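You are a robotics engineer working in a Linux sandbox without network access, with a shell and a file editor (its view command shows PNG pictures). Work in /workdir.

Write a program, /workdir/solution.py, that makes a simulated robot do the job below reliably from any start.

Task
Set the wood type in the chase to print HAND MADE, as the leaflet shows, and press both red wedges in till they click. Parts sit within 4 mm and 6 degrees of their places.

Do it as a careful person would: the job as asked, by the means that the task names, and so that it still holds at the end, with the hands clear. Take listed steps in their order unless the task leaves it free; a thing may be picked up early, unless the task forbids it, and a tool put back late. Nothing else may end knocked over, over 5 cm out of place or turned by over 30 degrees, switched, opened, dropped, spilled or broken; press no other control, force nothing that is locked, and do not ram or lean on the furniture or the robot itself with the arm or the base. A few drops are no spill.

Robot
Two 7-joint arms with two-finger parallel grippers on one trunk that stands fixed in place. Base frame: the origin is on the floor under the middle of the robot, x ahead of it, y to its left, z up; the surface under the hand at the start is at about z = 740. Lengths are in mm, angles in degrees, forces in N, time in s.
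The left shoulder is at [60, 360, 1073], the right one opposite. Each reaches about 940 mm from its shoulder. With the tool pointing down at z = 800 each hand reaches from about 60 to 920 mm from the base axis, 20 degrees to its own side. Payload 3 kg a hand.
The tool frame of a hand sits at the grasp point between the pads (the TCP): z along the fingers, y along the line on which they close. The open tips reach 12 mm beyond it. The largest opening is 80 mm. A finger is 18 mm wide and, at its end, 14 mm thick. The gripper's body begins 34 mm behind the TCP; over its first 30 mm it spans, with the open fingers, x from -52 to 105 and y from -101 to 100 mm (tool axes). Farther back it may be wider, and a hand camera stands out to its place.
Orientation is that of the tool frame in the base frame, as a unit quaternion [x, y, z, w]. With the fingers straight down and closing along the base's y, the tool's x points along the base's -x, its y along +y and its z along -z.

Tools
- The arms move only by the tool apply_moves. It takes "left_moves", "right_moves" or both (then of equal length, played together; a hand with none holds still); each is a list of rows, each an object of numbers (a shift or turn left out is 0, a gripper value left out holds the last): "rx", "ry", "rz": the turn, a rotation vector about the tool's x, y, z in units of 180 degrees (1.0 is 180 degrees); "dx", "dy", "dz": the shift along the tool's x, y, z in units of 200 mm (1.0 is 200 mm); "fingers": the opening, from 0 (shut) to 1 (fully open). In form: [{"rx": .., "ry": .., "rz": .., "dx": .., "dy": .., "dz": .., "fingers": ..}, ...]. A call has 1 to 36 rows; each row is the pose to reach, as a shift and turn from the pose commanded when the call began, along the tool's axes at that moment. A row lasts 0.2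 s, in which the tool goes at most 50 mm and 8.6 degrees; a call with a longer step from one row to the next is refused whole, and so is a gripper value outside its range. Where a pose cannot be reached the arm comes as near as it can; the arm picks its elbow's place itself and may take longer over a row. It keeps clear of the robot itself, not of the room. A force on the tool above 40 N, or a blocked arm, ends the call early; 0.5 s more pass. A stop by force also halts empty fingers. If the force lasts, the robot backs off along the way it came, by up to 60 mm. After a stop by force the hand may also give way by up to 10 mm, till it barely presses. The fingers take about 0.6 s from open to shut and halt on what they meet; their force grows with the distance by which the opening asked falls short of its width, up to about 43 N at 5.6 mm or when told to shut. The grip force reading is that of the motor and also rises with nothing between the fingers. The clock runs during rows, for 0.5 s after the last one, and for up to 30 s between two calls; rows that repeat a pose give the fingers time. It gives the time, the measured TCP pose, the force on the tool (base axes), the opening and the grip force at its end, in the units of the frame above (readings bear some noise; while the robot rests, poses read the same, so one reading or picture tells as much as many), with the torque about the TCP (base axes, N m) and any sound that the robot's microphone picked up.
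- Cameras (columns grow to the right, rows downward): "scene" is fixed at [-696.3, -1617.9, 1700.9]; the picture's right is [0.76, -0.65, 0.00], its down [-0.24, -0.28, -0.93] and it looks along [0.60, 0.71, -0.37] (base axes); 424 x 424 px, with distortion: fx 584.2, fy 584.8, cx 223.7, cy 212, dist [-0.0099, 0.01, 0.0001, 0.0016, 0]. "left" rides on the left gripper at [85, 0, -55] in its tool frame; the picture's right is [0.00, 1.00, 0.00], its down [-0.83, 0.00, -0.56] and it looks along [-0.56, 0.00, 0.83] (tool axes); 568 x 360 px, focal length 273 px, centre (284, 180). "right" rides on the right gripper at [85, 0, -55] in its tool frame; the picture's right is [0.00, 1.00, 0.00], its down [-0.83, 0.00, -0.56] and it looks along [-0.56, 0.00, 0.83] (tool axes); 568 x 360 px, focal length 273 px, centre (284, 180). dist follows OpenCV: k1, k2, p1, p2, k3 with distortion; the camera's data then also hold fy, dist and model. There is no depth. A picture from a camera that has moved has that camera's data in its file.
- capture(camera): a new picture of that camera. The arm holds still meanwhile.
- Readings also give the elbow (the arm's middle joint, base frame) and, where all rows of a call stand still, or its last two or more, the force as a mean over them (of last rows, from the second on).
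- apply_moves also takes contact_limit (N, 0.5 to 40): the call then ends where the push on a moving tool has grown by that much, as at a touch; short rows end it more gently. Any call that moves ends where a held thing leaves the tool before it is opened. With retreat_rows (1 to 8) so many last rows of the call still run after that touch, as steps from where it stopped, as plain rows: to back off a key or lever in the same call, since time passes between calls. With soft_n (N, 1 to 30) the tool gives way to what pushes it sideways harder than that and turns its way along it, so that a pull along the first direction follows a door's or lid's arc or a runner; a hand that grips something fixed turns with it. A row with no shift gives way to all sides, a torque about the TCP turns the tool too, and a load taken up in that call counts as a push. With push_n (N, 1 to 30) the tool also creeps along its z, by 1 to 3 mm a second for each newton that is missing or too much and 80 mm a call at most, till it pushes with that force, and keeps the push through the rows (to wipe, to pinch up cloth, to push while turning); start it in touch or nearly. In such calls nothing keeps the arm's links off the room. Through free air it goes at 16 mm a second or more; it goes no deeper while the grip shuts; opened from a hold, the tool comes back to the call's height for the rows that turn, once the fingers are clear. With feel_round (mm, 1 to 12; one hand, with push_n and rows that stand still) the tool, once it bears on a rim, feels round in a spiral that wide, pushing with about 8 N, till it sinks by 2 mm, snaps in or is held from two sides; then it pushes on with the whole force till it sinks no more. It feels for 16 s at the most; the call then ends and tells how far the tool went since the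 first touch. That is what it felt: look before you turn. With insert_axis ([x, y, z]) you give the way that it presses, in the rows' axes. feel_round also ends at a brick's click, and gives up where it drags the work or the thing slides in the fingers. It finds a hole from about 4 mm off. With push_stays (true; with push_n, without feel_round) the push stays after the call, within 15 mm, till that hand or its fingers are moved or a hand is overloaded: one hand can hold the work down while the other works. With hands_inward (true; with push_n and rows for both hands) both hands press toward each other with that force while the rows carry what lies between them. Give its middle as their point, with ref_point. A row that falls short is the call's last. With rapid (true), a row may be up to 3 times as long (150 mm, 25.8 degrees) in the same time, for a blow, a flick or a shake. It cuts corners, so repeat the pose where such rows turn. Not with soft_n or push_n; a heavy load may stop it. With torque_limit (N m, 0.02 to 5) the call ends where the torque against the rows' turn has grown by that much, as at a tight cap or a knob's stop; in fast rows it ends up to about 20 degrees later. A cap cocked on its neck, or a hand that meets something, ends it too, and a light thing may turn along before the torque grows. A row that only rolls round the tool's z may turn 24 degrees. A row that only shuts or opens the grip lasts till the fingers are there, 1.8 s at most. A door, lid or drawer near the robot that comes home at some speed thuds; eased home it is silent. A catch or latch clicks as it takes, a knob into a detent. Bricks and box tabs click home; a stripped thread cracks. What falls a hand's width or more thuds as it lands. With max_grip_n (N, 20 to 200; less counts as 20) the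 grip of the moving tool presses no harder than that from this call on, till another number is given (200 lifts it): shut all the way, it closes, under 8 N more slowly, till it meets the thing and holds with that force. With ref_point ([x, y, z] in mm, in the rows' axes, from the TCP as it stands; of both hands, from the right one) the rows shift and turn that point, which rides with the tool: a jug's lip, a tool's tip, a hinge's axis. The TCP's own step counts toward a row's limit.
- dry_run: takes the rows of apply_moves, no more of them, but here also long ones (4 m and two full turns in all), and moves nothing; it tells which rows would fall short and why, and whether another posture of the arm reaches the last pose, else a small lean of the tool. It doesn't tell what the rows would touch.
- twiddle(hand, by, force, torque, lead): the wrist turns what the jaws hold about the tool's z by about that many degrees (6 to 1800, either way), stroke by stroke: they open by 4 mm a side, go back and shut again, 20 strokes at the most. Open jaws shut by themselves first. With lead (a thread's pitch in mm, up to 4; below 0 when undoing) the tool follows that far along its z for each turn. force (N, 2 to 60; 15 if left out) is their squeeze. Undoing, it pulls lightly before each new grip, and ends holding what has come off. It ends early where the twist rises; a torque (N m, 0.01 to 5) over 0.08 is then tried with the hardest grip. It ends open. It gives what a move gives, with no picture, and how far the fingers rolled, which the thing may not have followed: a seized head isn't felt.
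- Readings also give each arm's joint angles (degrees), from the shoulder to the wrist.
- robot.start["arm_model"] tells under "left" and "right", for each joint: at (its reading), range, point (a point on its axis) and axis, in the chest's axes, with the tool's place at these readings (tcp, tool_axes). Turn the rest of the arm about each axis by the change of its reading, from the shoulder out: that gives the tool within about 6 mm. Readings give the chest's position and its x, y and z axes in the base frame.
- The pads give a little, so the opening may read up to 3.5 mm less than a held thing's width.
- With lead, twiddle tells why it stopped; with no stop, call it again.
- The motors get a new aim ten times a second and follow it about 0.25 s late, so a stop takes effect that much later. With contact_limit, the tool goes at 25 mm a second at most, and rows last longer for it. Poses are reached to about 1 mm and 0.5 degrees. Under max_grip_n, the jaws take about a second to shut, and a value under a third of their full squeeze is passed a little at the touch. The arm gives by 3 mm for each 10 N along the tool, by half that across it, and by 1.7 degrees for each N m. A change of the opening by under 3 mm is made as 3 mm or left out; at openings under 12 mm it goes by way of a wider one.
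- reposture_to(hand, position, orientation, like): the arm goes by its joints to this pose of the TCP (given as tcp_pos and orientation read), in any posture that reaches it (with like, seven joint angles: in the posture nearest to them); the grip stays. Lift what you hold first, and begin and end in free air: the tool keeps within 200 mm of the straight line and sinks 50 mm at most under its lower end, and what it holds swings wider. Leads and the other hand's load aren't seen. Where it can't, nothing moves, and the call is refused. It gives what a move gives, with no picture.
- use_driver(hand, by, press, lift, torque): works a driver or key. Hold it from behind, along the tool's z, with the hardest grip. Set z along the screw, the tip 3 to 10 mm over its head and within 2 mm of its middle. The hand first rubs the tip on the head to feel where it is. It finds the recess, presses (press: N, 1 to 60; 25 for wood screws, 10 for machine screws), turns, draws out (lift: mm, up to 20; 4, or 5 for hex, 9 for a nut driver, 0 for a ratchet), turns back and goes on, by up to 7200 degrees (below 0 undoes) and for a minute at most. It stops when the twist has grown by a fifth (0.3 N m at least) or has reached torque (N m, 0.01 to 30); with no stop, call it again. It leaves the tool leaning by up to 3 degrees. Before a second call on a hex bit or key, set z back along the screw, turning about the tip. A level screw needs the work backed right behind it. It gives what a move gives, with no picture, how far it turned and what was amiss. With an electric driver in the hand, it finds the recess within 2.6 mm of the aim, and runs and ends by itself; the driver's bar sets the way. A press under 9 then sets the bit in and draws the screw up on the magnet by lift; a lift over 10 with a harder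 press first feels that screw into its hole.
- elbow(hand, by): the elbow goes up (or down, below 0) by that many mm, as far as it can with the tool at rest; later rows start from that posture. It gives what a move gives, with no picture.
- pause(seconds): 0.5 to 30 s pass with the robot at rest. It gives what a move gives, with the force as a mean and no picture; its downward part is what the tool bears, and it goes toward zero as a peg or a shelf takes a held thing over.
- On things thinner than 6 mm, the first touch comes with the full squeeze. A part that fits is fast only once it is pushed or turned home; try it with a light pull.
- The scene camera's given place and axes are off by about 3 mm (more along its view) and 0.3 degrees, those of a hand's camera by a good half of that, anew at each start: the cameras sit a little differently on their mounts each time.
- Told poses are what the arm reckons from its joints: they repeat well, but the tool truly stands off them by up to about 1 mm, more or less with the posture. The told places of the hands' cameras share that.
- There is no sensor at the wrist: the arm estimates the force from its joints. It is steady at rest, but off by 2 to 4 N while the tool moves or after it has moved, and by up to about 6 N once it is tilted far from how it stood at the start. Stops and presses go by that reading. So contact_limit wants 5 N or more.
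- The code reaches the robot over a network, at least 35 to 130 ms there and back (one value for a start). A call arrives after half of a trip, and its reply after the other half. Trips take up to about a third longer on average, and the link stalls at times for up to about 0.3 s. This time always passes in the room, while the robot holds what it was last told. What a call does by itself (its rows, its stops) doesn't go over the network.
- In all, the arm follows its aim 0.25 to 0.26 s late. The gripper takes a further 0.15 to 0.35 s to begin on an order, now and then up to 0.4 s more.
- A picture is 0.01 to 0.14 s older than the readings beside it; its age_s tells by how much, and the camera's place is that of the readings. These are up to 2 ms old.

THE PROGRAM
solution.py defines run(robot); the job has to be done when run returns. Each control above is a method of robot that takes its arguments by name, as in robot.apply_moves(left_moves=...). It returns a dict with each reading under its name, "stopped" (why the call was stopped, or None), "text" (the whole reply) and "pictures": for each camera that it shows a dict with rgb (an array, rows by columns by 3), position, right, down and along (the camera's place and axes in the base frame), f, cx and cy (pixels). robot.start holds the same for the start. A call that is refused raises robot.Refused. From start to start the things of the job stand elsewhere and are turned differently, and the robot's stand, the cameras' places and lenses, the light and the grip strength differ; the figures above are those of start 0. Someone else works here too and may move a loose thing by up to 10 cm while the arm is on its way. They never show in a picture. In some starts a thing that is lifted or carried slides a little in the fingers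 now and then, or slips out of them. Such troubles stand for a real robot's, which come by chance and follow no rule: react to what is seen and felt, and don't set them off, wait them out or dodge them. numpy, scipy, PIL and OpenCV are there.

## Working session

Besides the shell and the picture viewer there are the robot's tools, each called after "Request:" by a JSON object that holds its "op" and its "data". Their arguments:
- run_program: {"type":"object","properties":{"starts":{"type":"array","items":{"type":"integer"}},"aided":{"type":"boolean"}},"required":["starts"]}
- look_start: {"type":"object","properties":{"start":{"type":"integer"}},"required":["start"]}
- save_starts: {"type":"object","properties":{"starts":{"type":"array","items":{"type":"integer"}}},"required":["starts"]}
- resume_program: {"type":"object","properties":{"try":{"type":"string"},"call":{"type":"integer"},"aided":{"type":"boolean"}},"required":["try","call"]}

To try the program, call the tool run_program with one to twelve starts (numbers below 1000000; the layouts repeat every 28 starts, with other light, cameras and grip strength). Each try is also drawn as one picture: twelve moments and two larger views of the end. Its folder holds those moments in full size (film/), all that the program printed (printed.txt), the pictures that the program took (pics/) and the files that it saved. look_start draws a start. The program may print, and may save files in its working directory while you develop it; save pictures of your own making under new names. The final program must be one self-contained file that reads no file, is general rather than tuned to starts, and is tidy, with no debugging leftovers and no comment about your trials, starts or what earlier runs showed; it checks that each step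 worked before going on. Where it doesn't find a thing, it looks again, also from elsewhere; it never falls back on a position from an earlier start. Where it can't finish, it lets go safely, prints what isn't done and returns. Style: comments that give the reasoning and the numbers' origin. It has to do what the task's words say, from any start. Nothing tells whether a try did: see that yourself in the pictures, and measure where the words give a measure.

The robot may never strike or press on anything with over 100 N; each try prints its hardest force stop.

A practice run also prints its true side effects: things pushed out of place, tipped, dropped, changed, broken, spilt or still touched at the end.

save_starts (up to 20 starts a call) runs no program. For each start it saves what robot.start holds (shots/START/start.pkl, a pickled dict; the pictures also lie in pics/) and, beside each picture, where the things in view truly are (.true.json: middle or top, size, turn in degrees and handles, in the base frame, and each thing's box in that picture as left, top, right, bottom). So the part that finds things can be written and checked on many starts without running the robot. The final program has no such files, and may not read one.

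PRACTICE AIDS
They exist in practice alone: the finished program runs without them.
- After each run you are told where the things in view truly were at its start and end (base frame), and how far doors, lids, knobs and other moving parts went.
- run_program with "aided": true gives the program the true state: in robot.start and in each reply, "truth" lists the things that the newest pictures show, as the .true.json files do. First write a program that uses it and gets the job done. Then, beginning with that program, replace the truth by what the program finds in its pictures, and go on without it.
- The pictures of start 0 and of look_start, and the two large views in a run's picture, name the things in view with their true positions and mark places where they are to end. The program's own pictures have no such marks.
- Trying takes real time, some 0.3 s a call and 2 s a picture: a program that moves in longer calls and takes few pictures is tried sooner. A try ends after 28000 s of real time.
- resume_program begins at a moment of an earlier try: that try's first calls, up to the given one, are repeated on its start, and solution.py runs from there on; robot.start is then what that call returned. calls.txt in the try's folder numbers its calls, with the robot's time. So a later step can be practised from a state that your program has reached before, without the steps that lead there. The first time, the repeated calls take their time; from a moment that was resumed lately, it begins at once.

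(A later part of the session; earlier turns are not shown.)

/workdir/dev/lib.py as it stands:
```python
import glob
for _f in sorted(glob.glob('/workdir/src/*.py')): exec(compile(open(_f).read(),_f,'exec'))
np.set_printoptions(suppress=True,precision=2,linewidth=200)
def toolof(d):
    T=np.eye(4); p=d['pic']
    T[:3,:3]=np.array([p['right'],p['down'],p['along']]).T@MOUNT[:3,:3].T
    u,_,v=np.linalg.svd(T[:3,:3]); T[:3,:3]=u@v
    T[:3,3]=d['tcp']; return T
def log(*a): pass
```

View /workdir/dev/m.png

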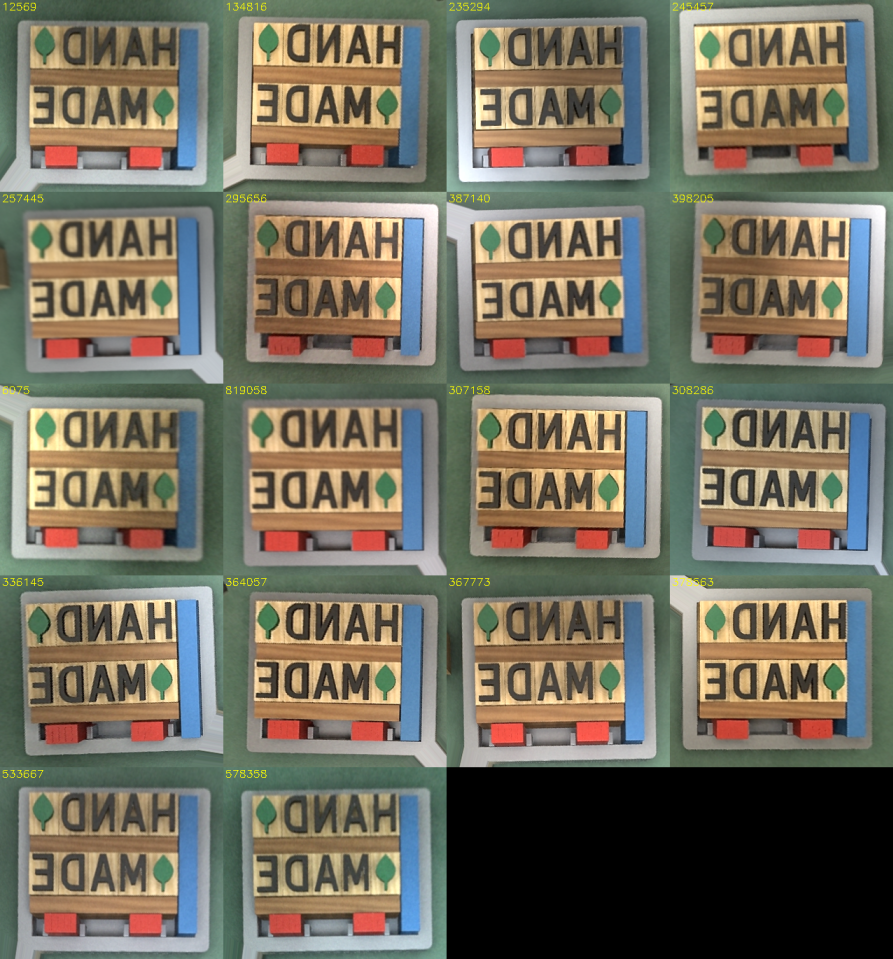

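```bash
cd /workdir; wc -l solution.py; md5sum solution.py; cat dev/ends.py; ls runs | tail -25
```

```text
1659 solution.py
3fcec2099578213971a96daf0563936f  solution.py
# ends.py NNN : the last hand picture of each try, rectified to the chase as the leaflet shows it from above
from lib import *
import json,sys,os
ims=[]
for d in sorted(sum((glob.glob('/workdir/runs/%s_*'%b) for b in sys.argv[1:]),[])):
    f=sorted(glob.glob(d+'/pics/*.png'),key=lambda f:int(os.path.basename(f).split('_')[0]))[-1]
    j=json.load(open(f[:-4]+'.json')); j['rgb']=cv2.imread(f)[...,::-1].copy()
    cam=pose(*j['position']); cam[:3,:3]=Rotation.from_matrix(np.array([j['right'],j['down'],j['along']]).T).as_matrix()
    v=View(j,cam@inverse(MOUNT),MOUNT,80,table_hue([j]))
    B=find_blocks(v,TABLE+FLOOR); M=[b for b in B if b.name=='M'][0]; C=M.T@pose(-20,10,-FLOOR)
    g=grid((-105,-90),(105,90),0.66)[::-1]
    im=v.sample(v.rgb,v.project(apply(C,lifted(g,25)))); im=np.ascontiguousarray(np.uint8(np.clip(im*(120/im.mean()),0,255)))
    cv2.putText(im,d.split('start')[-1],(2,14),0,0.5,(255,255,0),1); ims.append(im)
h,w=ims[0].shape[:2]; W=np.zeros((h*((len(ims)+3)//4),w*4,3),np.uint8)
for n,i in enumerate(ims): W[n//4*h:n//4*h+h,n%4*w:n%4*w+w]=i
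cv2.imwrite('/workdir/dev/m.png',W[...,::-1])
024_start1029
024_start1030
024_start1031
024_start1032
024_start1033
024_start1034
024_start1035
025_start12569
025_start134816
025_start235294
025_start245457
025_start257445
025_start295656
025_start387140
025_start398205
025_start6075
025_start819058
026_start307158
026_start308286
026_start336145
026_start364057
026_start367773
026_start378563
026_start533667
026_start578358
```

Request:
{"op": "run_program", "data": {"starts": [705999,551082,42364,665576,764168,307350,270155,486915,122312,611763]}}

```text
start 705999: the program ran to its end; ended at 628 s after 398 calls; force stops 0; side effects: none; picture: runs/027_start705999/film.png
truly, at the start (base frame, mm): iron chase middle [720.0, 12.0, 747.0], turned 46.0 degrees; letter a block middle [521.0, -8.0, 752.0], turned -113.0 degrees; letter n block middle [470.0, -79.0, 752.0], turned 66.0 degrees; letter d block middle [588.0, -151.0, 752.0], turned -94.0 degrees; leaf block middle [595.0, 189.0, 752.0], turned -91.0 degrees; leaf block middle [861.0, -325.0, 752.0], turned -45.0 degrees; letter m block middle [606.0, -413.0, 752.0], turned 173.0 degrees; letter a block middle [777.0, 221.0, 752.0], turned -10.0 degrees; letter d block middle [684.0, -173.0, 752.0], turned -18.0 degrees; letter e block middle [458.0, 110.0, 752.0], turned 9.0 degrees; spacing bar middle [609.0, 302.0, 749.0], turned -61.0 degrees; spacing bar middle [839.0, 346.0, 749.0], turned -54.0 degrees; side stick middle [803.0, -237.0, 749.0], turned 176.0 degrees; locking wedge middle [535.0, -60.0, 750.0], turned -179.0 degrees; locking wedge middle [744.0, -286.0, 750.0], turned -49.0 degrees; letter t block middle [675.0, 165.0, 752.0], turned -88.0 degrees
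truly, at the end (base frame, mm): iron chase middle [722.0, 13.0, 747.0], turned 47.0 degrees; letter h block middle [721.0, 79.0, 757.0], turned -133.0 degrees; letter a block middle [702.0, 58.0, 757.0], turned 47.0 degrees; letter n block middle [683.0, 38.0, 757.0], turned -133.0 degrees; letter d block middle [704.0, -21.0, 757.0], turned 47.0 degrees; leaf block middle [644.0, -3.0, 757.0], turned 47.0 degrees; leaf block middle [762.0, 40.0, 757.0], turned 47.0 degrees; letter m block middle [743.0, 20.0, 757.0], turned 47.0 degrees; letter a block middle [723.0, 0.0, 757.0], turned 47.0 degrees; letter d block middle [664.0, 17.0, 757.0], turned 47.0 degrees; letter e block middle [685.0, -41.0, 757.0], turned 47.0 degrees; spacing bar middle [703.0, 19.0, 754.0], turned 47.0 degrees; spacing bar middle [743.0, -20.0, 754.0], turned 47.0 degrees; side stick middle [770.0, 64.0, 754.0], turned 137.0 degrees; locking wedge middle [730.0, -62.0, 756.0], turned -133.0 degrees; locking wedge middle [784.0, -4.0, 756.0], turned 47.0 degrees
Trouble with the M: stopped in row 4 (right hand): the held thing left the tool; the commanded pose is now the measured one
Trouble with the wedge: it does not go down into its place
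Both wedges have clicked. All is in place.

start 551082: the program ran to its end; ended at 563 s after 362 calls; force stops 0; side effects: none; picture: runs/027_start551082/film.png
truly, at the start (base frame, mm): iron chase middle [609.0, 19.0, 747.0], turned -117.0 degrees; letter h block middle [798.0, 227.0, 752.0], turned -130.0 degrees; letter a block middle [641.0, -198.0, 752.0], turned 99.0 degrees; letter n block middle [592.0, 242.0, 752.0], turned 76.0 degrees; letter d block middle [840.0, -79.0, 752.0], turned -154.0 degrees; leaf block middle [511.0, 280.0, 752.0], turned 163.0 degrees; leaf block middle [771.0, -202.0, 752.0], turned 68.0 degrees; letter m block middle [769.0, -95.0, 752.0], turned 138.0 degrees; letter a block middle [911.0, 353.0, 752.0], turned -97.0 degrees; letter d block middle [799.0, 78.0, 752.0], turned 161.0 degrees; letter e block middle [855.0, 92.0, 752.0], turned -172.0 degrees; spacing bar middle [700.0, 316.0, 749.0], turned -28.0 degrees; spacing bar middle [809.0, 341.0, 749.0], turned -76.0 degrees; side stick middle [903.0, -227.0, 749.0], turned 4.0 degrees; locking wedge middle [841.0, -177.0, 750.0], turned -145.0 degrees; locking wedge middle [766.0, -313.0, 750.0], turned 46.0 degrees
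truly, at the end (base frame, mm): iron chase middle [609.0, 19.0, 747.0], turned -117.0 degrees; letter h block middle [628.0, -44.0, 757.0], turned -117.0 degrees; letter a block middle [641.0, -19.0, 757.0], turned -117.0 degrees; letter n block middle [654.0, 6.0, 757.0], turned 63.0 degrees; letter d block middle [616.0, 56.0, 757.0], turned -117.0 degrees; leaf block middle [679.0, 56.0, 757.0], turned -117.0 degrees; leaf block middle [578.0, -19.0, 757.0], turned -117.0 degrees; letter m block middle [591.0, 6.0, 757.0], turned -117.0 degrees; letter a block middle [604.0, 31.0, 757.0], turned -117.0 degrees; letter d block middle [666.0, 31.0, 757.0], turned -117.0 degrees; letter e block middle [629.0, 81.0, 757.0], turned -117.0 degrees; spacing bar middle [629.0, 18.0, 754.0], turned -117.0 degrees; spacing bar middle [578.0, 44.0, 754.0], turned -117.0 degrees; side stick middle [576.0, -44.0, 754.0], turned -27.0 degrees; locking wedge middle [580.0, 88.0, 756.0], turned -117.0 degrees; locking wedge middle [544.0, 17.0, 756.0], turned 63.0 degrees
Trouble with the A: it has been moved
Both wedges have clicked. All is in place.

start 42364: the program ran to its end; ended at 514 s after 337 calls; force stops 0; side effects: none; picture: runs/027_start42364/film.png
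truly, at the start (base frame, mm): iron chase middle [589.0, -19.0, 747.0], turned -94.0 degrees; letter h block middle [372.0, 278.0, 752.0], turned 81.0 degrees; letter a block middle [421.0, -34.0, 752.0], turned -63.0 degrees; letter n block middle [658.0, 213.0, 752.0], turned 98.0 degrees; letter d block middle [771.0, -185.0, 752.0], turned 94.0 degrees; leaf block middle [713.0, 91.0, 752.0], turned 170.0 degrees; leaf block middle [432.0, -203.0, 752.0], turned -156.0 degrees; letter m block middle [713.0, -302.0, 752.0], turned 81.0 degrees; letter a block middle [544.0, 154.0, 752.0], turned 155.0 degrees; letter d block middle [771.0, 27.0, 752.0], turned 156.0 degrees; letter e block middle [735.0, 228.0, 752.0], turned -137.0 degrees; spacing bar middle [492.0, 423.0, 749.0], turned -17.0 degrees; spacing bar middle [624.0, 343.0, 749.0], turned 16.0 degrees; side stick middle [631.0, -209.0, 749.0], turned -171.0 degrees; locking wedge middle [780.0, -248.0, 750.0], turned -60.0 degrees; locking wedge middle [489.0, -235.0, 750.0], turned -162.0 degrees
truly, at the end (base frame, mm): iron chase middle [588.0, -20.0, 747.0], turned -94.0 degrees; letter h block middle [631.0, -69.0, 757.0], turned 86.0 degrees; letter a block middle [633.0, -42.0, 757.0], turned -94.0 degrees; letter n block middle [635.0, -14.0, 757.0], turned 86.0 degrees; letter d block middle [581.0, 18.0, 757.0], turned -94.0 degrees; leaf block middle [638.0, 42.0, 757.0], turned -94.0 degrees; leaf block middle [576.0, -66.0, 757.0], turned -94.0 degrees; letter m block middle [577.0, -38.0, 757.0], turned -94.0 degrees; letter a block middle [579.0, -10.0, 757.0], turned -94.0 degrees; letter d block middle [637.0, 14.0, 757.0], turned -94.0 degrees; letter e block middle [582.0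, 46.0, 757.0], turned -94.0 degrees; spacing bar middle [550.0, -8.0, 754.0], turned -93.0 degrees; spacing bar middle [607.0, -12.0, 754.0], turned -94.0 degrees; side stick middle [584.0, -90.0, 754.0], turned 176.0 degrees; locking wedge middle [530.0, -47.0, 756.0], turned -93.0 degrees; locking wedge middle [535.0, 33.0, 756.0], turned -93.0 degrees
Trouble with the D: stopped in row 2 (right hand): the held thing left the tool; the commanded pose is now the measured one
Both wedges have clicked. All is in place.

start 665576: the program ran to its end; ended at 573 s after 361 calls; force stops 0; side effects: none; picture: runs/027_start665576/film.png
truly, at the start (base frame, mm): iron chase middle [738.0, 86.0, 747.0], turned 174.0 degrees; letter h block middle [906.0, 289.0, 752.0], turned -150.0 degrees; letter a block middle [451.0, 9.0, 752.0], turned -174.0 degrees; letter n block middle [597.0, 137.0, 752.0], turned 147.0 degrees; letter d block middle [605.0, -73.0, 752.0], turned -151.0 degrees; leaf block middle [562.0, 230.0, 752.0], turned 42.0 degrees; leaf block middle [728.0, -124.0, 752.0], turned 172.0 degrees; letter m block middle [571.0, 70.0, 752.0], turned -176.0 degrees; letter a block middle [662.0, 384.0, 752.0], turned 98.0 degrees; letter d block middle [807.0, -73.0, 752.0], turned 102.0 degrees; letter e block middle [632.0, 467.0, 752.0], turned 25.0 degrees; spacing bar middle [436.0, 174.0, 749.0], turned 149.0 degrees; spacing bar middle [794.0, 377.0, 749.0], turned -101.0 degrees; side stick middle [521.0, -354.0, 749.0], turned -58.0 degrees; locking wedge middle [733.0, -284.0, 750.0], turned -150.0 degrees; locking wedge middle [737.0, -43.0, 750.0], turned 83.0 degrees
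truly, at the end (base frame, mm): iron chase middle [738.0, 85.0, 747.0], turned 174.0 degrees; letter h block middle [687.0, 44.0, 757.0], turned 174.0 degrees; letter a block middle [714.0, 41.0, 757.0], turned 174.0 degrees; letter n block middle [742.0, 39.0, 757.0], turned 174.0 degrees; letter d block middle [770.0, 36.0, 757.0], turned 174.0 degrees; leaf block middle [692.0, 101.0, 757.0], turned 174.0 degrees; leaf block middle [798.0, 33.0, 757.0], turned 174.0 degrees; letter m block middle [720.0, 98.0, 757.0], turned 174.0 degrees; letter a block middle [748.0, 95.0, 757.0], turned 174.0 degrees; letter d block middle [776.0, 92.0, 757.0], turned 174.0 degrees; letter e block middle [804.0, 89.0, 757.0], turned 174.0 degrees; spacing bar middle [751.0, 123.0, 754.0], turned 174.0 degrees; spacing bar middle [745.0, 66.0, 754.0], turned 174.0 degrees; side stick middle [667.0, 92.0, 754.0], turned -96.0 degrees; locking wedge middle [713.0, 145.0, 756.0], turned 174.0 degrees; locking wedge middle [792.0, 137.0, 756.0], turned -6.0 degrees
Trouble with the wedge: it has been moved
Both wedges have clicked. All is in place.

start 764168: the program ran to its end; ended at 476 s after 318 calls; force stops 0; side effects: none; picture: runs/027_start764168/film.png
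truly, at the start (base frame, mm): iron chase middle [540.0, 25.0, 747.0], turned 167.0 degrees; letter h block middle [735.0, 71.0, 752.0], turned -52.0 degrees; letter a block middle [610.0, -348.0, 752.0], turned 170.0 degrees; letter n block middle [462.0, 304.0, 752.0], turned -28.0 degrees; letter d block middle [816.0, -141.0, 752.0], turned 91.0 degrees; leaf block middle [628.0, 432.0, 752.0], turned -99.0 degrees; leaf block middle [889.0, -215.0, 752.0], turned 49.0 degrees; letter m block middle [603.0, -128.0, 752.0], turned 140.0 degrees; letter a block middle [689.0, 141.0, 752.0], turned -148.0 degrees; letter d block middle [535.0, -234.0, 752.0], turned 81.0 degrees; letter e block middle [502.0, 224.0, 752.0], turned 100.0 degrees; spacing bar middle [778.0, 290.0, 749.0], turned -101.0 degrees; spacing bar middle [747.0, -43.0, 749.0], turned -4.0 degrees; side stick middle [697.0, -198.0, 749.0], turned -80.0 degrees; locking wedge middle [804.0, 21.0, 750.0], turned -134.0 degrees; locking wedge middle [517.0, -146.0, 750.0], turned -22.0 degrees
truly, at the end (base frame, mm): iron chase middle [539.0, 23.0, 747.0], turned 168.0 degrees; letter h block middle [484.0, -12.0, 757.0], turned 168.0 degrees; letter a block middle [550.0, 31.0, 757.0], turned 168.0 degrees; letter n block middle [538.0, -24.0, 757.0], turned 168.0 degrees; letter d block middle [577.0, 25.0, 757.0], turned 168.0 degrees; leaf block middle [593.0, -36.0, 757.0], turned 168.0 degrees; leaf block middle [495.0, 43.0, 757.0], turned 168.0 degrees; letter m block middle [523.0, 37.0, 757.0], turned 168.0 degrees; letter a block middle [511.0, -18.0, 757.0], turned 168.0 degrees; letter d block middle [566.0, -30.0, 757.0], turned 168.0 degrees; letter e block middle [605.0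, 19.0, 757.0], turned 168.0 degrees; spacing bar middle [556.0, 58.0, 754.0], turned 168.0 degrees; spacing bar middle [544.0, 3.0, 754.0], turned -12.0 degrees; side stick middle [470.0, 37.0, 754.0], turned -102.0 degrees; locking wedge middle [521.0, 85.0, 756.0], turned 168.0 degrees; locking wedge middle [599.0, 68.0, 756.0], turned -12.0 degrees
Both wedges have clicked. All is in place.

start 307350: the program ran to its end; ended at 614 s after 395 calls; force stops 0; side effects: none; picture: runs/027_start307350/film.png
truly, at the start (base frame, mm): iron chase middle [685.0, 100.0, 747.0], turned -90.0 degrees; letter h block middle [582.0, 259.0, 752.0], turned -80.0 degrees; letter a block middle [516.0, 155.0, 752.0], turned 123.0 degrees; letter n block middle [537.0, -24.0, 752.0], turned 72.0 degrees; letter d block middle [796.0, -219.0, 752.0], turned -93.0 degrees; leaf block middle [664.0, 308.0, 752.0], turned -93.0 degrees; leaf block middle [608.0, -55.0, 752.0], turned -68.0 degrees; letter m block middle [867.0, 63.0, 752.0], turned 3.0 degrees; letter a block middle [861.0, 440.0, 752.0], turned -82.0 degrees; letter d block middle [475.0, -91.0, 752.0], turned 102.0 degrees; spacing bar middle [799.0, 379.0, 749.0], turned -84.0 degrees; spacing bar middle [737.0, 398.0, 749.0], turned -75.0 degrees; side stick middle [841.0, -60.0, 749.0], turned 29.0 degrees; locking wedge middle [902.0, -200.0, 750.0], turned 170.0 degrees; locking wedge middle [708.0, -22.0, 750.0], turned -157.0 degrees; letter l block middle [645.0, -201.0, 752.0], turned -93.0 degrees
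truly, at the end (base frame, mm): iron chase middle [685.0, 100.0, 747.0], turned -90.0 degrees; letter h block middle [731.0, 53.0, 757.0], turned -90.0 degrees; letter a block middle [731.0, 81.0, 757.0], turned -90.0 degrees; letter n block middle [731.0, 109.0, 757.0], turned 90.0 degrees; letter d block middle [675.0, 137.0, 757.0], turned -90.0 degrees; leaf block middle [675.0, 53.0, 757.0], turned -90.0 degrees; leaf block middle [731.0, 165.0, 757.0], turned -90.0 degrees; letter m block middle [675.0, 81.0, 757.0], turned -90.0 degrees; letter a block middle [675.0, 109.0, 757.0], turned -90.0 degrees; letter d block middle [731.0, 137.0, 757.0], turned -90.0 degrees; letter e block middle [675.0, 165.0, 757.0], turned -90.0 degrees; spacing bar middle [703.0, 109.0, 754.0], turned -90.0 degrees; spacing bar middle [646.0, 109.0, 754.0], turned -90.0 degrees; side stick middle [685.0, 29.0, 754.0], turned 0.0 degrees; locking wedge middle [629.0, 69.0, 756.0], turned 90.0 degrees; locking wedge middle [628.0, 149.0, 756.0], turned -90.0 degrees
Trouble with the wedge: stopped in row 1 (right hand): the held thing left the tool; the commanded pose is now the measured one
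Both wedges have clicked. All is in place.

start 270155: the program ran to its end; ended at 448 s after 293 calls; force stops 0; side effects: none; picture: runs/027_start270155/film.png
truly, at the start (base frame, mm): iron chase middle [440.0, 62.0, 747.0], turned 88.0 degrees; letter h block middle [742.0, 125.0, 752.0], turned 28.0 degrees; letter a block middle [830.0, -283.0, 752.0], turned -79.0 degrees; letter n block middle [703.0, 10.0, 752.0], turned -148.0 degrees; letter d block middle [676.0, -171.0, 752.0], turned -173.0 degrees; leaf block middle [633.0, 399.0, 752.0], turned 107.0 degrees; leaf block middle [787.0, -51.0, 752.0], turned 139.0 degrees; letter m block middle [631.0, -347.0, 752.0], turned 25.0 degrees; letter a block middle [568.0, 353.0, 752.0], turned 178.0 degrees; letter d block middle [482.0, -147.0, 752.0], turned 20.0 degrees; letter e block middle [522.0, 205.0, 752.0], turned 41.0 degrees; spacing bar middle [718.0, 235.0, 749.0], turned 116.0 degrees; spacing bar middle [445.0, 439.0, 749.0], turned -33.0 degrees; side stick middle [617.0, 51.0, 749.0], turned -98.0 degrees; locking wedge middle [731.0, -102.0, 750.0], turned -14.0 degrees; locking wedge middle [481.0, -211.0, 750.0], turned 154.0 degrees
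truly, at the end (base frame, mm): iron chase middle [440.0, 64.0, 747.0], turned 88.0 degrees; letter h block middle [396.0, 113.0, 757.0], turned 88.0 degrees; letter a block middle [450.0, 55.0, 757.0], turned 88.0 degrees; letter n block middle [394.0, 57.0, 757.0], turned -92.0 degrees; letter d block middle [449.0, 27.0, 757.0], turned 88.0 degrees; leaf block middle [452.0, 111.0, 757.0], turned 88.0 degrees; leaf block middle [392.0, 1.0, 757.0], turned 88.0 degrees; letter m block middle [451.0, 83.0, 757.0], turned 88.0 degrees; letter a block middle [395.0, 85.0, 757.0], turned 88.0 degrees; letter d block middle [393.0, 29.0, 757.0], turned 88.0 degrees; letter e block middle [448.0, -1.0, 757.0], turned 88.0 degrees; spacing bar middle [422.0, 56.0, 754.0], turned 88.0 degrees; spacing bar middle [479.0, 53.0, 754.0], turned -92.0 degrees; side stick middle [442.0, 134.0, 754.0], turned -2.0 degrees; locking wedge middle [498.0, 92.0, 756.0], turned 88.0 degrees; locking wedge middle [495.0, 12.0, 756.0], turned 88.0 degrees
Both wedges have clicked. All is in place.

start 486915: the program ran to its end; ended at 1505 s after 769 calls; force stops 0; side effects: none; picture: runs/027_start486915/film.png
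truly, at the start (base frame, mm): iron chase middle [687.0, -27.0, 747.0], turned 89.0 degrees; letter h block middle [660.0, 172.0, 752.0], turned -60.0 degrees; letter a block middle [709.0, -204.0, 752.0], turned 115.0 degrees; letter n block middle [540.0, -6.0, 752.0], turned 47.0 degrees; letter d block middle [495.0, -183.0, 752.0], turned 9.0 degrees; leaf block middle [658.0, 229.0, 752.0], turned 89.0 degrees; leaf block middle [567.0, 162.0, 752.0], turned -154.0 degrees; letter m block middle [848.0, 68.0, 752.0], turned 37.0 degrees; letter a block middle [452.0, 276.0, 752.0], turned -38.0 degrees; letter d block middle [830.0, -268.0, 752.0], turned -149.0 degrees; letter e block middle [789.0, 125.0, 752.0], turned -169.0 degrees; spacing bar middle [887.0, 416.0, 749.0], turned -18.0 degrees; spacing bar middle [700.0, 355.0, 749.0], turned -112.0 degrees; side stick middle [837.0, -84.0, 749.0], turned 54.0 degrees; locking wedge middle [745.0, -292.0, 750.0], turned 161.0 degrees; locking wedge middle [553.0, -112.0, 750.0], turned 4.0 degrees
truly, at the end (base frame, mm): iron chase middle [686.0, -27.0, 747.0], turned 89.0 degrees; letter h block middle [640.0, 21.0, 757.0], turned -91.0 degrees; letter a block middle [640.0, -7.0, 757.0], turned 89.0 degrees; letter n block middle [640.0, -35.0, 757.0], turned 89.0 degrees; letter d block middle [640.0, -63.0, 757.0], turned 89.0 degrees; leaf block middle [718.0, 21.0, 757.0], turned 90.0 degrees; leaf block middle [639.0, -91.0, 757.0], turned 89.0 degrees; letter m block middle [717.0, -7.0, 757.0], turned 90.0 degrees; letter a block middle [716.0, -35.0, 757.0], turned 90.0 degrees; letter d block middle [717.0, -63.0, 757.0], turned 90.0 degrees; letter e block middle [715.0, -91.0,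 757.0], turned 90.0 degrees; spacing bar middle [888.0, 418.0, 749.0], turned -18.0 degrees; spacing bar middle [668.0, -35.0, 754.0], turned -91.0 degrees; side stick middle [686.0, 44.0, 754.0], turned -1.0 degrees; locking wedge middle [745.0, -292.0, 750.0], turned 161.0 degrees; locking wedge middle [553.0, -112.0, 750.0], turned 4.0 degrees
Trouble with the leaf: it has been moved
Trouble with the bar: the chase is not where it was
Trouble with the bar: the chase is not where it was
Trouble with the bar: the chase is not where it was
Trouble with the bar: the chase is not where it was
Trouble with the bar: the chase is not where it was
Trouble with the bar: the chase is not where it was
Trouble with the bar: the chase is not where it was
Trouble with the bar: the chase is not where it was
Trouble with the bar: the chase is not where it was
Trouble with the bar: the chase is not where it was
Trouble with the bar: the chase is not where it was
Trouble with the bar: the chase is not where it was
Trouble with the bar: the chase is not where it was
Trouble with the bar: the chase is not where it was
Not done: bar, wedge, wedge (bar: the chase is not where it was).

start 122312: the program ran to its end; ended at 535 s after 337 calls; force stops 0; side effects: none; picture: runs/027_start122312/film.png
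truly, at the start (base frame, mm): iron chase middle [633.0, -50.0, 747.0], turned -90.0 degrees; letter h block middle [802.0, 99.0, 752.0], turned 73.0 degrees; letter a block middle [769.0, -89.0, 752.0], turned 88.0 degrees; letter n block middle [605.0, 112.0, 752.0], turned -50.0 degrees; letter d block middle [834.0, -446.0, 752.0], turned -34.0 degrees; leaf block middle [835.0, 164.0, 752.0], turned -113.0 degrees; leaf block middle [891.0, -306.0, 752.0], turned -169.0 degrees; letter m block middle [616.0, -419.0, 752.0], turned -28.0 degrees; letter a block middle [515.0, 279.0, 752.0], turned -127.0 degrees; letter d block middle [839.0, 2.0, 752.0], turned 76.0 degrees; letter e block middle [766.0, 40.0, 752.0], turned -177.0 degrees; spacing bar middle [672.0, 228.0, 749.0], turned 21.0 degrees; spacing bar middle [763.0, 381.0, 749.0], turned -46.0 degrees; side stick middle [556.0, -249.0, 749.0], turned 142.0 degrees; locking wedge middle [655.0, -209.0, 750.0], turned 157.0 degrees; locking wedge middle [806.0, -198.0, 750.0], turned 109.0 degrees
truly, at the end (base frame, mm): iron chase middle [633.0, -51.0, 747.0], turned -90.0 degrees; letter h block middle [679.0, -98.0, 757.0], turned 90.0 degrees; letter a block middle [623.0, -42.0, 757.0], turned -90.0 degrees; letter n block middle [679.0, -42.0, 757.0], turned -90.0 degrees; letter d block middle [679.0, -14.0, 757.0], turned -90.0 degrees; leaf block middle [680.0, 14.0, 757.0], turned -90.0 degrees; leaf block middle [623.0, -98.0, 757.0], turned -90.0 degrees; letter m block middle [623.0, -70.0, 757.0], turned -90.0 degrees; letter a block middle [679.0, -70.0, 757.0], turned -90.0 degrees; letter d block middle [623.0, -14.0, 757.0], turned -90.0 degrees; letter e block middle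 [624.0, 14.0, 757.0], turned -90.0 degrees; spacing bar middle [651.0, -42.0, 754.0], turned -90.0 degrees; spacing bar middle [595.0, -41.0, 754.0], turned -90.0 degrees; side stick middle [633.0, -122.0, 754.0], turned 180.0 degrees; locking wedge middle [577.0, -1.0, 756.0], turned 90.0 degrees; locking wedge middle [577.0, -81.0, 756.0], turned 89.0 degrees
Trouble with the H: it has been moved
Both wedges have clicked. All is in place.

start 611763: the program ran to its end; ended at 493 s after 313 calls; force stops 0; side effects: none; picture: runs/027_start611763/film.png
truly, at the start (base frame, mm): iron chase middle [651.0, 125.0, 747.0], turned -81.0 degrees; letter h block middle [857.0, 414.0, 752.0], turned -122.0 degrees; letter a block middle [584.0, -281.0, 752.0], turned -83.0 degrees; letter n block middle [670.0, 342.0, 752.0], turned 66.0 degrees; letter d block middle [651.0, -126.0, 752.0], turned 19.0 degrees; leaf block middle [502.0, 283.0, 752.0], turned -57.0 degrees; leaf block middle [491.0, 64.0, 752.0], turned -31.0 degrees; letter m block middle [535.0, -137.0, 752.0], turned 107.0 degrees; letter a block middle [729.0, 448.0, 752.0], turned -61.0 degrees; letter d block middle [782.0, -268.0, 752.0], turned -170.0 degrees; letter e block middle [819.0, 116.0, 752.0], turned 172.0 degrees; spacing bar middle [576.0, 430.0, 749.0], turned -29.0 degrees; spacing bar middle [786.0, 290.0, 749.0], turned -99.0 degrees; side stick middle [820.0, -149.0, 749.0], turned -72.0 degrees; locking wedge middle [738.0, -59.0, 750.0], turned -89.0 degrees; locking wedge middle [694.0, -41.0, 750.0], turned -21.0 degrees
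truly, at the end (base frame, mm): iron chase middle [651.0, 125.0, 747.0], turned -81.0 degrees; letter h block middle [703.0, 86.0, 757.0], turned 99.0 degrees; letter a block middle [639.0, 133.0, 757.0], turned -81.0 degrees; letter n block middle [695.0, 142.0, 757.0], turned 99.0 degrees; letter d block middle [690.0, 169.0, 757.0], turned -81.0 degrees; leaf block middle [647.0, 78.0, 757.0], turned -81.0 degrees; leaf block middle [686.0, 197.0, 757.0], turned -81.0 degrees; letter m block middle [643.0, 106.0, 757.0], turned -81.0 degrees; letter a block middle [699.0, 114.0, 757.0], turned -81.0 degrees; letter d block middle [635.0, 161.0, 757.0], turned -81.0 degrees; letter e block middle [631.0, 189.0, 757.0], turned -81.0 degrees; spacing bar middle [611.0, 129.0, 754.0], turned -81.0 degrees; spacing bar middle [667.0, 138.0, 754.0], turned -81.0 degrees; side stick middle [661.0, 55.0, 754.0], turned 9.0 degrees; locking wedge middle [599.0, 86.0, 756.0], turned -82.0 degrees; locking wedge middle [587.0, 165.0, 756.0], turned -81.0 degrees
Both wedges have clicked. All is in place.
```

View /workdir/runs/027_start486915/film.png

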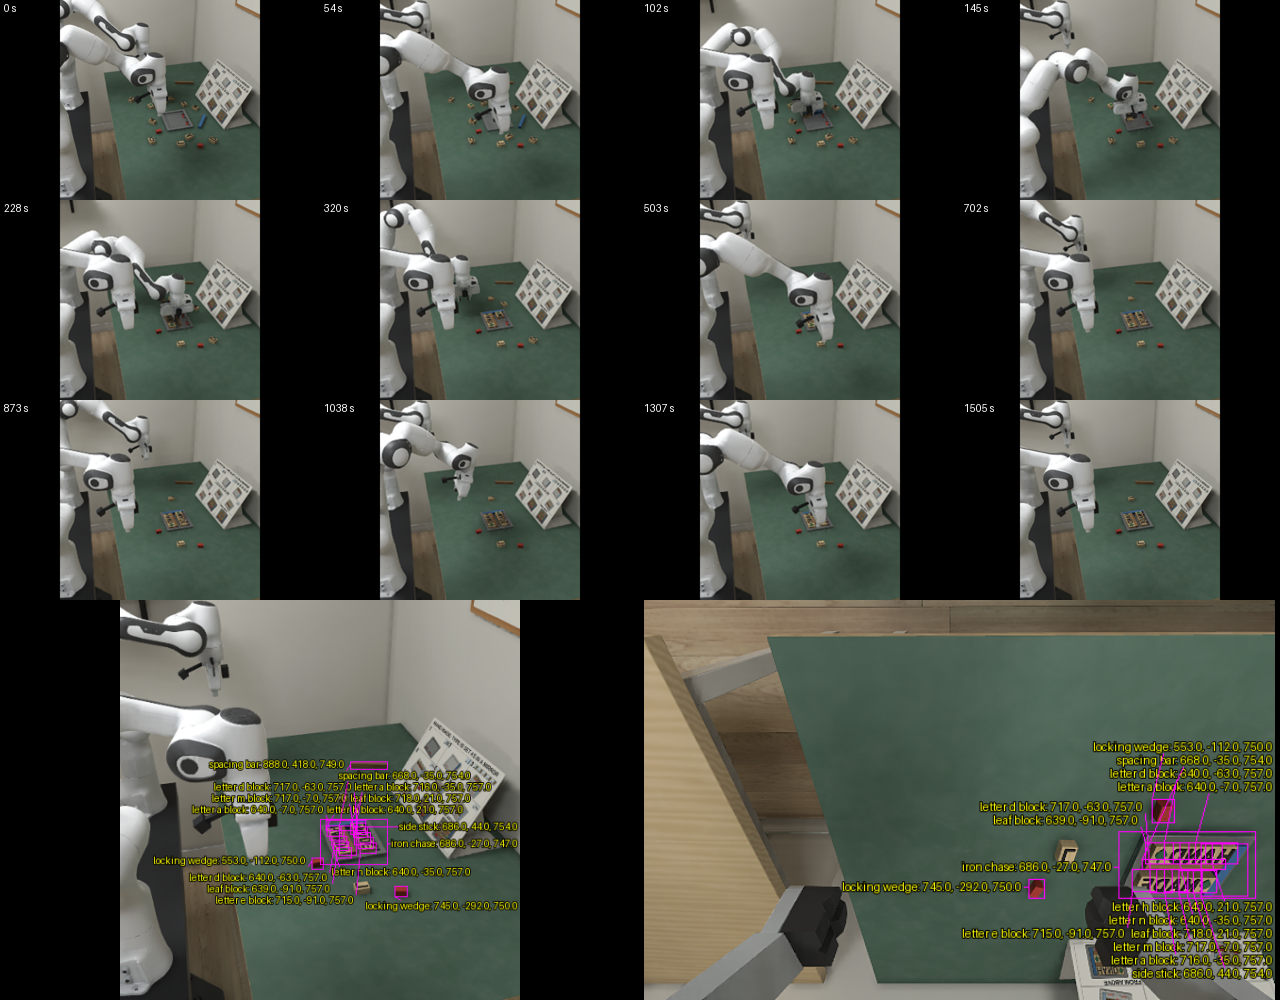

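```bash
cd /workdir; ls src dev | head -100; wc -l src/*; grep -n "chase is not where" -r src; ls runs/027_start486915/pics | wc -l; ls runs/027_start486915/pics | tr '\n' ' '; cat dev/mk.sh
```

```text
dev:
ba.py
ba2.py
base.py
bt.py
col.py
data.py
ends.py
fing.py
ft.py
g.py
gl.py
hd.py
lay.py
lays.py
lf.py
lib.py
lv.py
m.png
m1.png
m2.png
mk.sh
mont.py
off.py
plan.py
plan2.py
reach.py
rec.py
rv.py
st.py
st2.py
sum.sh
t1.py
t2.py
t3.py
up.py
vis.py
why.py
x1.py
x10.py
x11.py
x12.py
x13.py
x14.py
x15.py
x16.py
x17.py
x18.py
x19.py
x2.py
x3.py
x4.py
x5.py
x6.py
x7.py
x8.py
x9.py

src:
a_geometry.py
b_vision.py
c_finders.py
c_stray.py
d_arm.py
e_bench.py
f_slots.py
g_job.py
  199 src/a_geometry.py
  260 src/b_vision.py
  168 src/c_finders.py
  116 src/c_stray.py
  160 src/d_arm.py
  124 src/e_bench.py
  140 src/f_slots.py
  490 src/g_job.py
 1657 total
src/g_job.py:268:            raise Trouble('the chase is not where it was')
364
000_left.json 000_left.png 000_right.json 000_right.png 000_scene.json 000_scene.png 005_left.json 005_left.png 007_left.json 007_left.png 009_left.json 009_left.png 012_left.json 012_left.png 019_right.json 019_right.png 021_right.json 021_right.png 023_right.json 023_right.png 026_right.json 026_right.png 031_right.json 031_right.png 040_right.json 040_right.png 048_right.json 048_right.png 054_left.json 054_left.png 063_left.json 063_left.png 070_left.json 070_left.png 076_right.json 076_right.png 085_right.json 085_right.png 092_right.json 092_right.png 096_right.json 096_right.png 105_right.json 105_right.png 111_right.json 111_right.png 116_right.json 116_right.png 124_right.json 124_right.png 131_right.json 131_right.png 136_right.json 136_right.png 138_right.json 138_right.png 146_right.json 146_right.png 153_right.json 153_right.png 158_left.json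 158_left.png 166_left.json 166_left.png 180_left.json 180_left.png 184_left.json 184_left.png 192_left.json 192_left.png 198_left.json 198_left.png 203_left.json 203_left.png 218_left.json 218_left.png 226_left.json 226_left.png 232_left.json 232_left.png 238_right.json 238_right.png 246_right.json 246_right.png 252_right.json 252_right.png 256_right.json 256_right.png 272_right.json 272_right.png 279_right.json 279_right.png 285_right.json 285_right.png 291_left.json 291_left.png 298_left.json 298_left.png 305_left.json 305_left.png 309_left.json 309_left.png 317_left.json 317_left.png 326_left.json 326_left.png 328_left.json 328_left.png 331_left.json 331_left.png 333_left.json 333_left.png 337_right.json 337_right.png 339_right.json 339_right.png 341_right.json 341_right.png 343_right.json 343_right.png 349_left.json 349_left.png 356_left.json 356_left.png 366_left.json 366_left.png 368_left.json 368_left.png 370_left.json 370_left.png 372_left.json 372_left.png 376_right.json 376_right.png 378_right.json 378_right.png 381_right.json 381_right.png 383_right.json 383_right.png 389_left.json 389_left.png 396_left.json 396_left.png 406_left.json 406_left.png 408_left.json 408_left.png 410_left.json 410_left.png 412_left.json 412_left.png 417_right.json 417_right.png 419_right.json 419_right.png 421_right.json 421_right.png 423_right.json 423_right.png 429_left.json 429_left.png 436_left.json 436_left.png 446_left.json 446_left.png 448_left.json 448_left.png 450_left.json 450_left.png 452_left.json 452_left.png 456_right.json 456_right.png 458_right.json 458_right.png 460_right.json 460_right.png 462_right.json 462_right.png 468_left.json 468_left.png 475_left.json 475_left.png 484_left.json 484_left.png 487_left.json 487_left.png 489_left.json 489_left.png 491_left.json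 491_left.png 495_right.json 495_right.png 497_right.json 497_right.png 499_right.json 499_right.png 501_right.json 501_right.png 507_left.json 507_left.png 514_left.json 514_left.png 523_left.json 523_left.png 525_left.json 525_left.png 527_left.json 527_left.png 529_left.json 529_left.png 535_right.json 535_right.png 537_right.json 537_right.png 539_right.json 539_right.png 541_right.json 541_right.png 546_left.json 546_left.png 554_left.json 554_left.png 563_left.json 563_left.png 565_left.json 565_left.png 567_left.json 567_left.png 569_left.json 569_left.png 573_right.json 573_right.png 575_right.json 575_right.png 577_right.json 577_right.png 579_right.json 579_right.png 585_left.json 585_left.png 592_left.json 592_left.png 601_left.json 601_left.png 603_left.json 603_left.png 605_left.json 605_left.png 607_left.json 607_left.png 611_right.json 611_right.png 614_right.json 614_right.png 616_right.json 616_right.png 618_right.json 618_right.png 623_left.json 623_left.png 630_left.json 630_left.png 640_left.json 640_left.png 642_left.json 642_left.png 644_left.json 644_left.png 646_left.json 646_left.png 651_right.json 651_right.png 653_right.json 653_right.png 655_right.json 655_right.png 657_right.json 657_right.png 662_left.json 662_left.png 670_left.json 670_left.png 679_left.json 679_left.png 681_left.json 681_left.png 683_left.json 683_left.png 685_left.json 685_left.png 689_right.json 689_right.png 691_right.json 691_right.png 693_right.json 693_right.png 695_right.json 695_right.png 701_left.json 701_left.png 708_left.json 708_left.png 717_left.json 717_left.png 719_left.json 719_left.png 721_left.json 721_left.png 723_left.json 723_left.png 727_right.json 727_right.png 729_right.json 729_right.png 731_right.json 731_right.png 733_right.json 733_right.png 739_left.json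 739_left.png 746_left.json 746_left.png 755_left.json 755_left.png 757_left.json 757_left.png 759_left.json 759_left.png 761_left.json 761_left.png 766_right.json 766_right.png 768_right.json 768_right.png 770_right.json 770_right.png 772_right.json 772_right.png 778_left.json 778_left.png 785_left.json 785_left.png 794_left.json 794_left.png 796_left.json 796_left.png 798_left.json 798_left.png 800_left.json 800_left.png 804_right.json 804_right.png 806_right.json 806_right.png 808_right.json 808_right.png 810_right.json 810_right.png 816_left.json 816_left.png 823_left.json 823_left.png #!/bin/bash
# mk.sh [tail files]: builds solution.py; without tails the log lines are left out
cd /workdir; python3 - "$@" <<'PY'
import glob,sys,re
s='\n\n'.join(open(f).read() for f in sorted(glob.glob('src/*.py')))
if not sys.argv[1:]: s=re.sub(r'(?m)^\s*(log\(|self\.last_fit =).*\n','',s)
for f in sys.argv[1:]: s+='\n'+open(f).read()
open('solution.py','w').write(s); compile(s,'solution.py','exec')
PY
```

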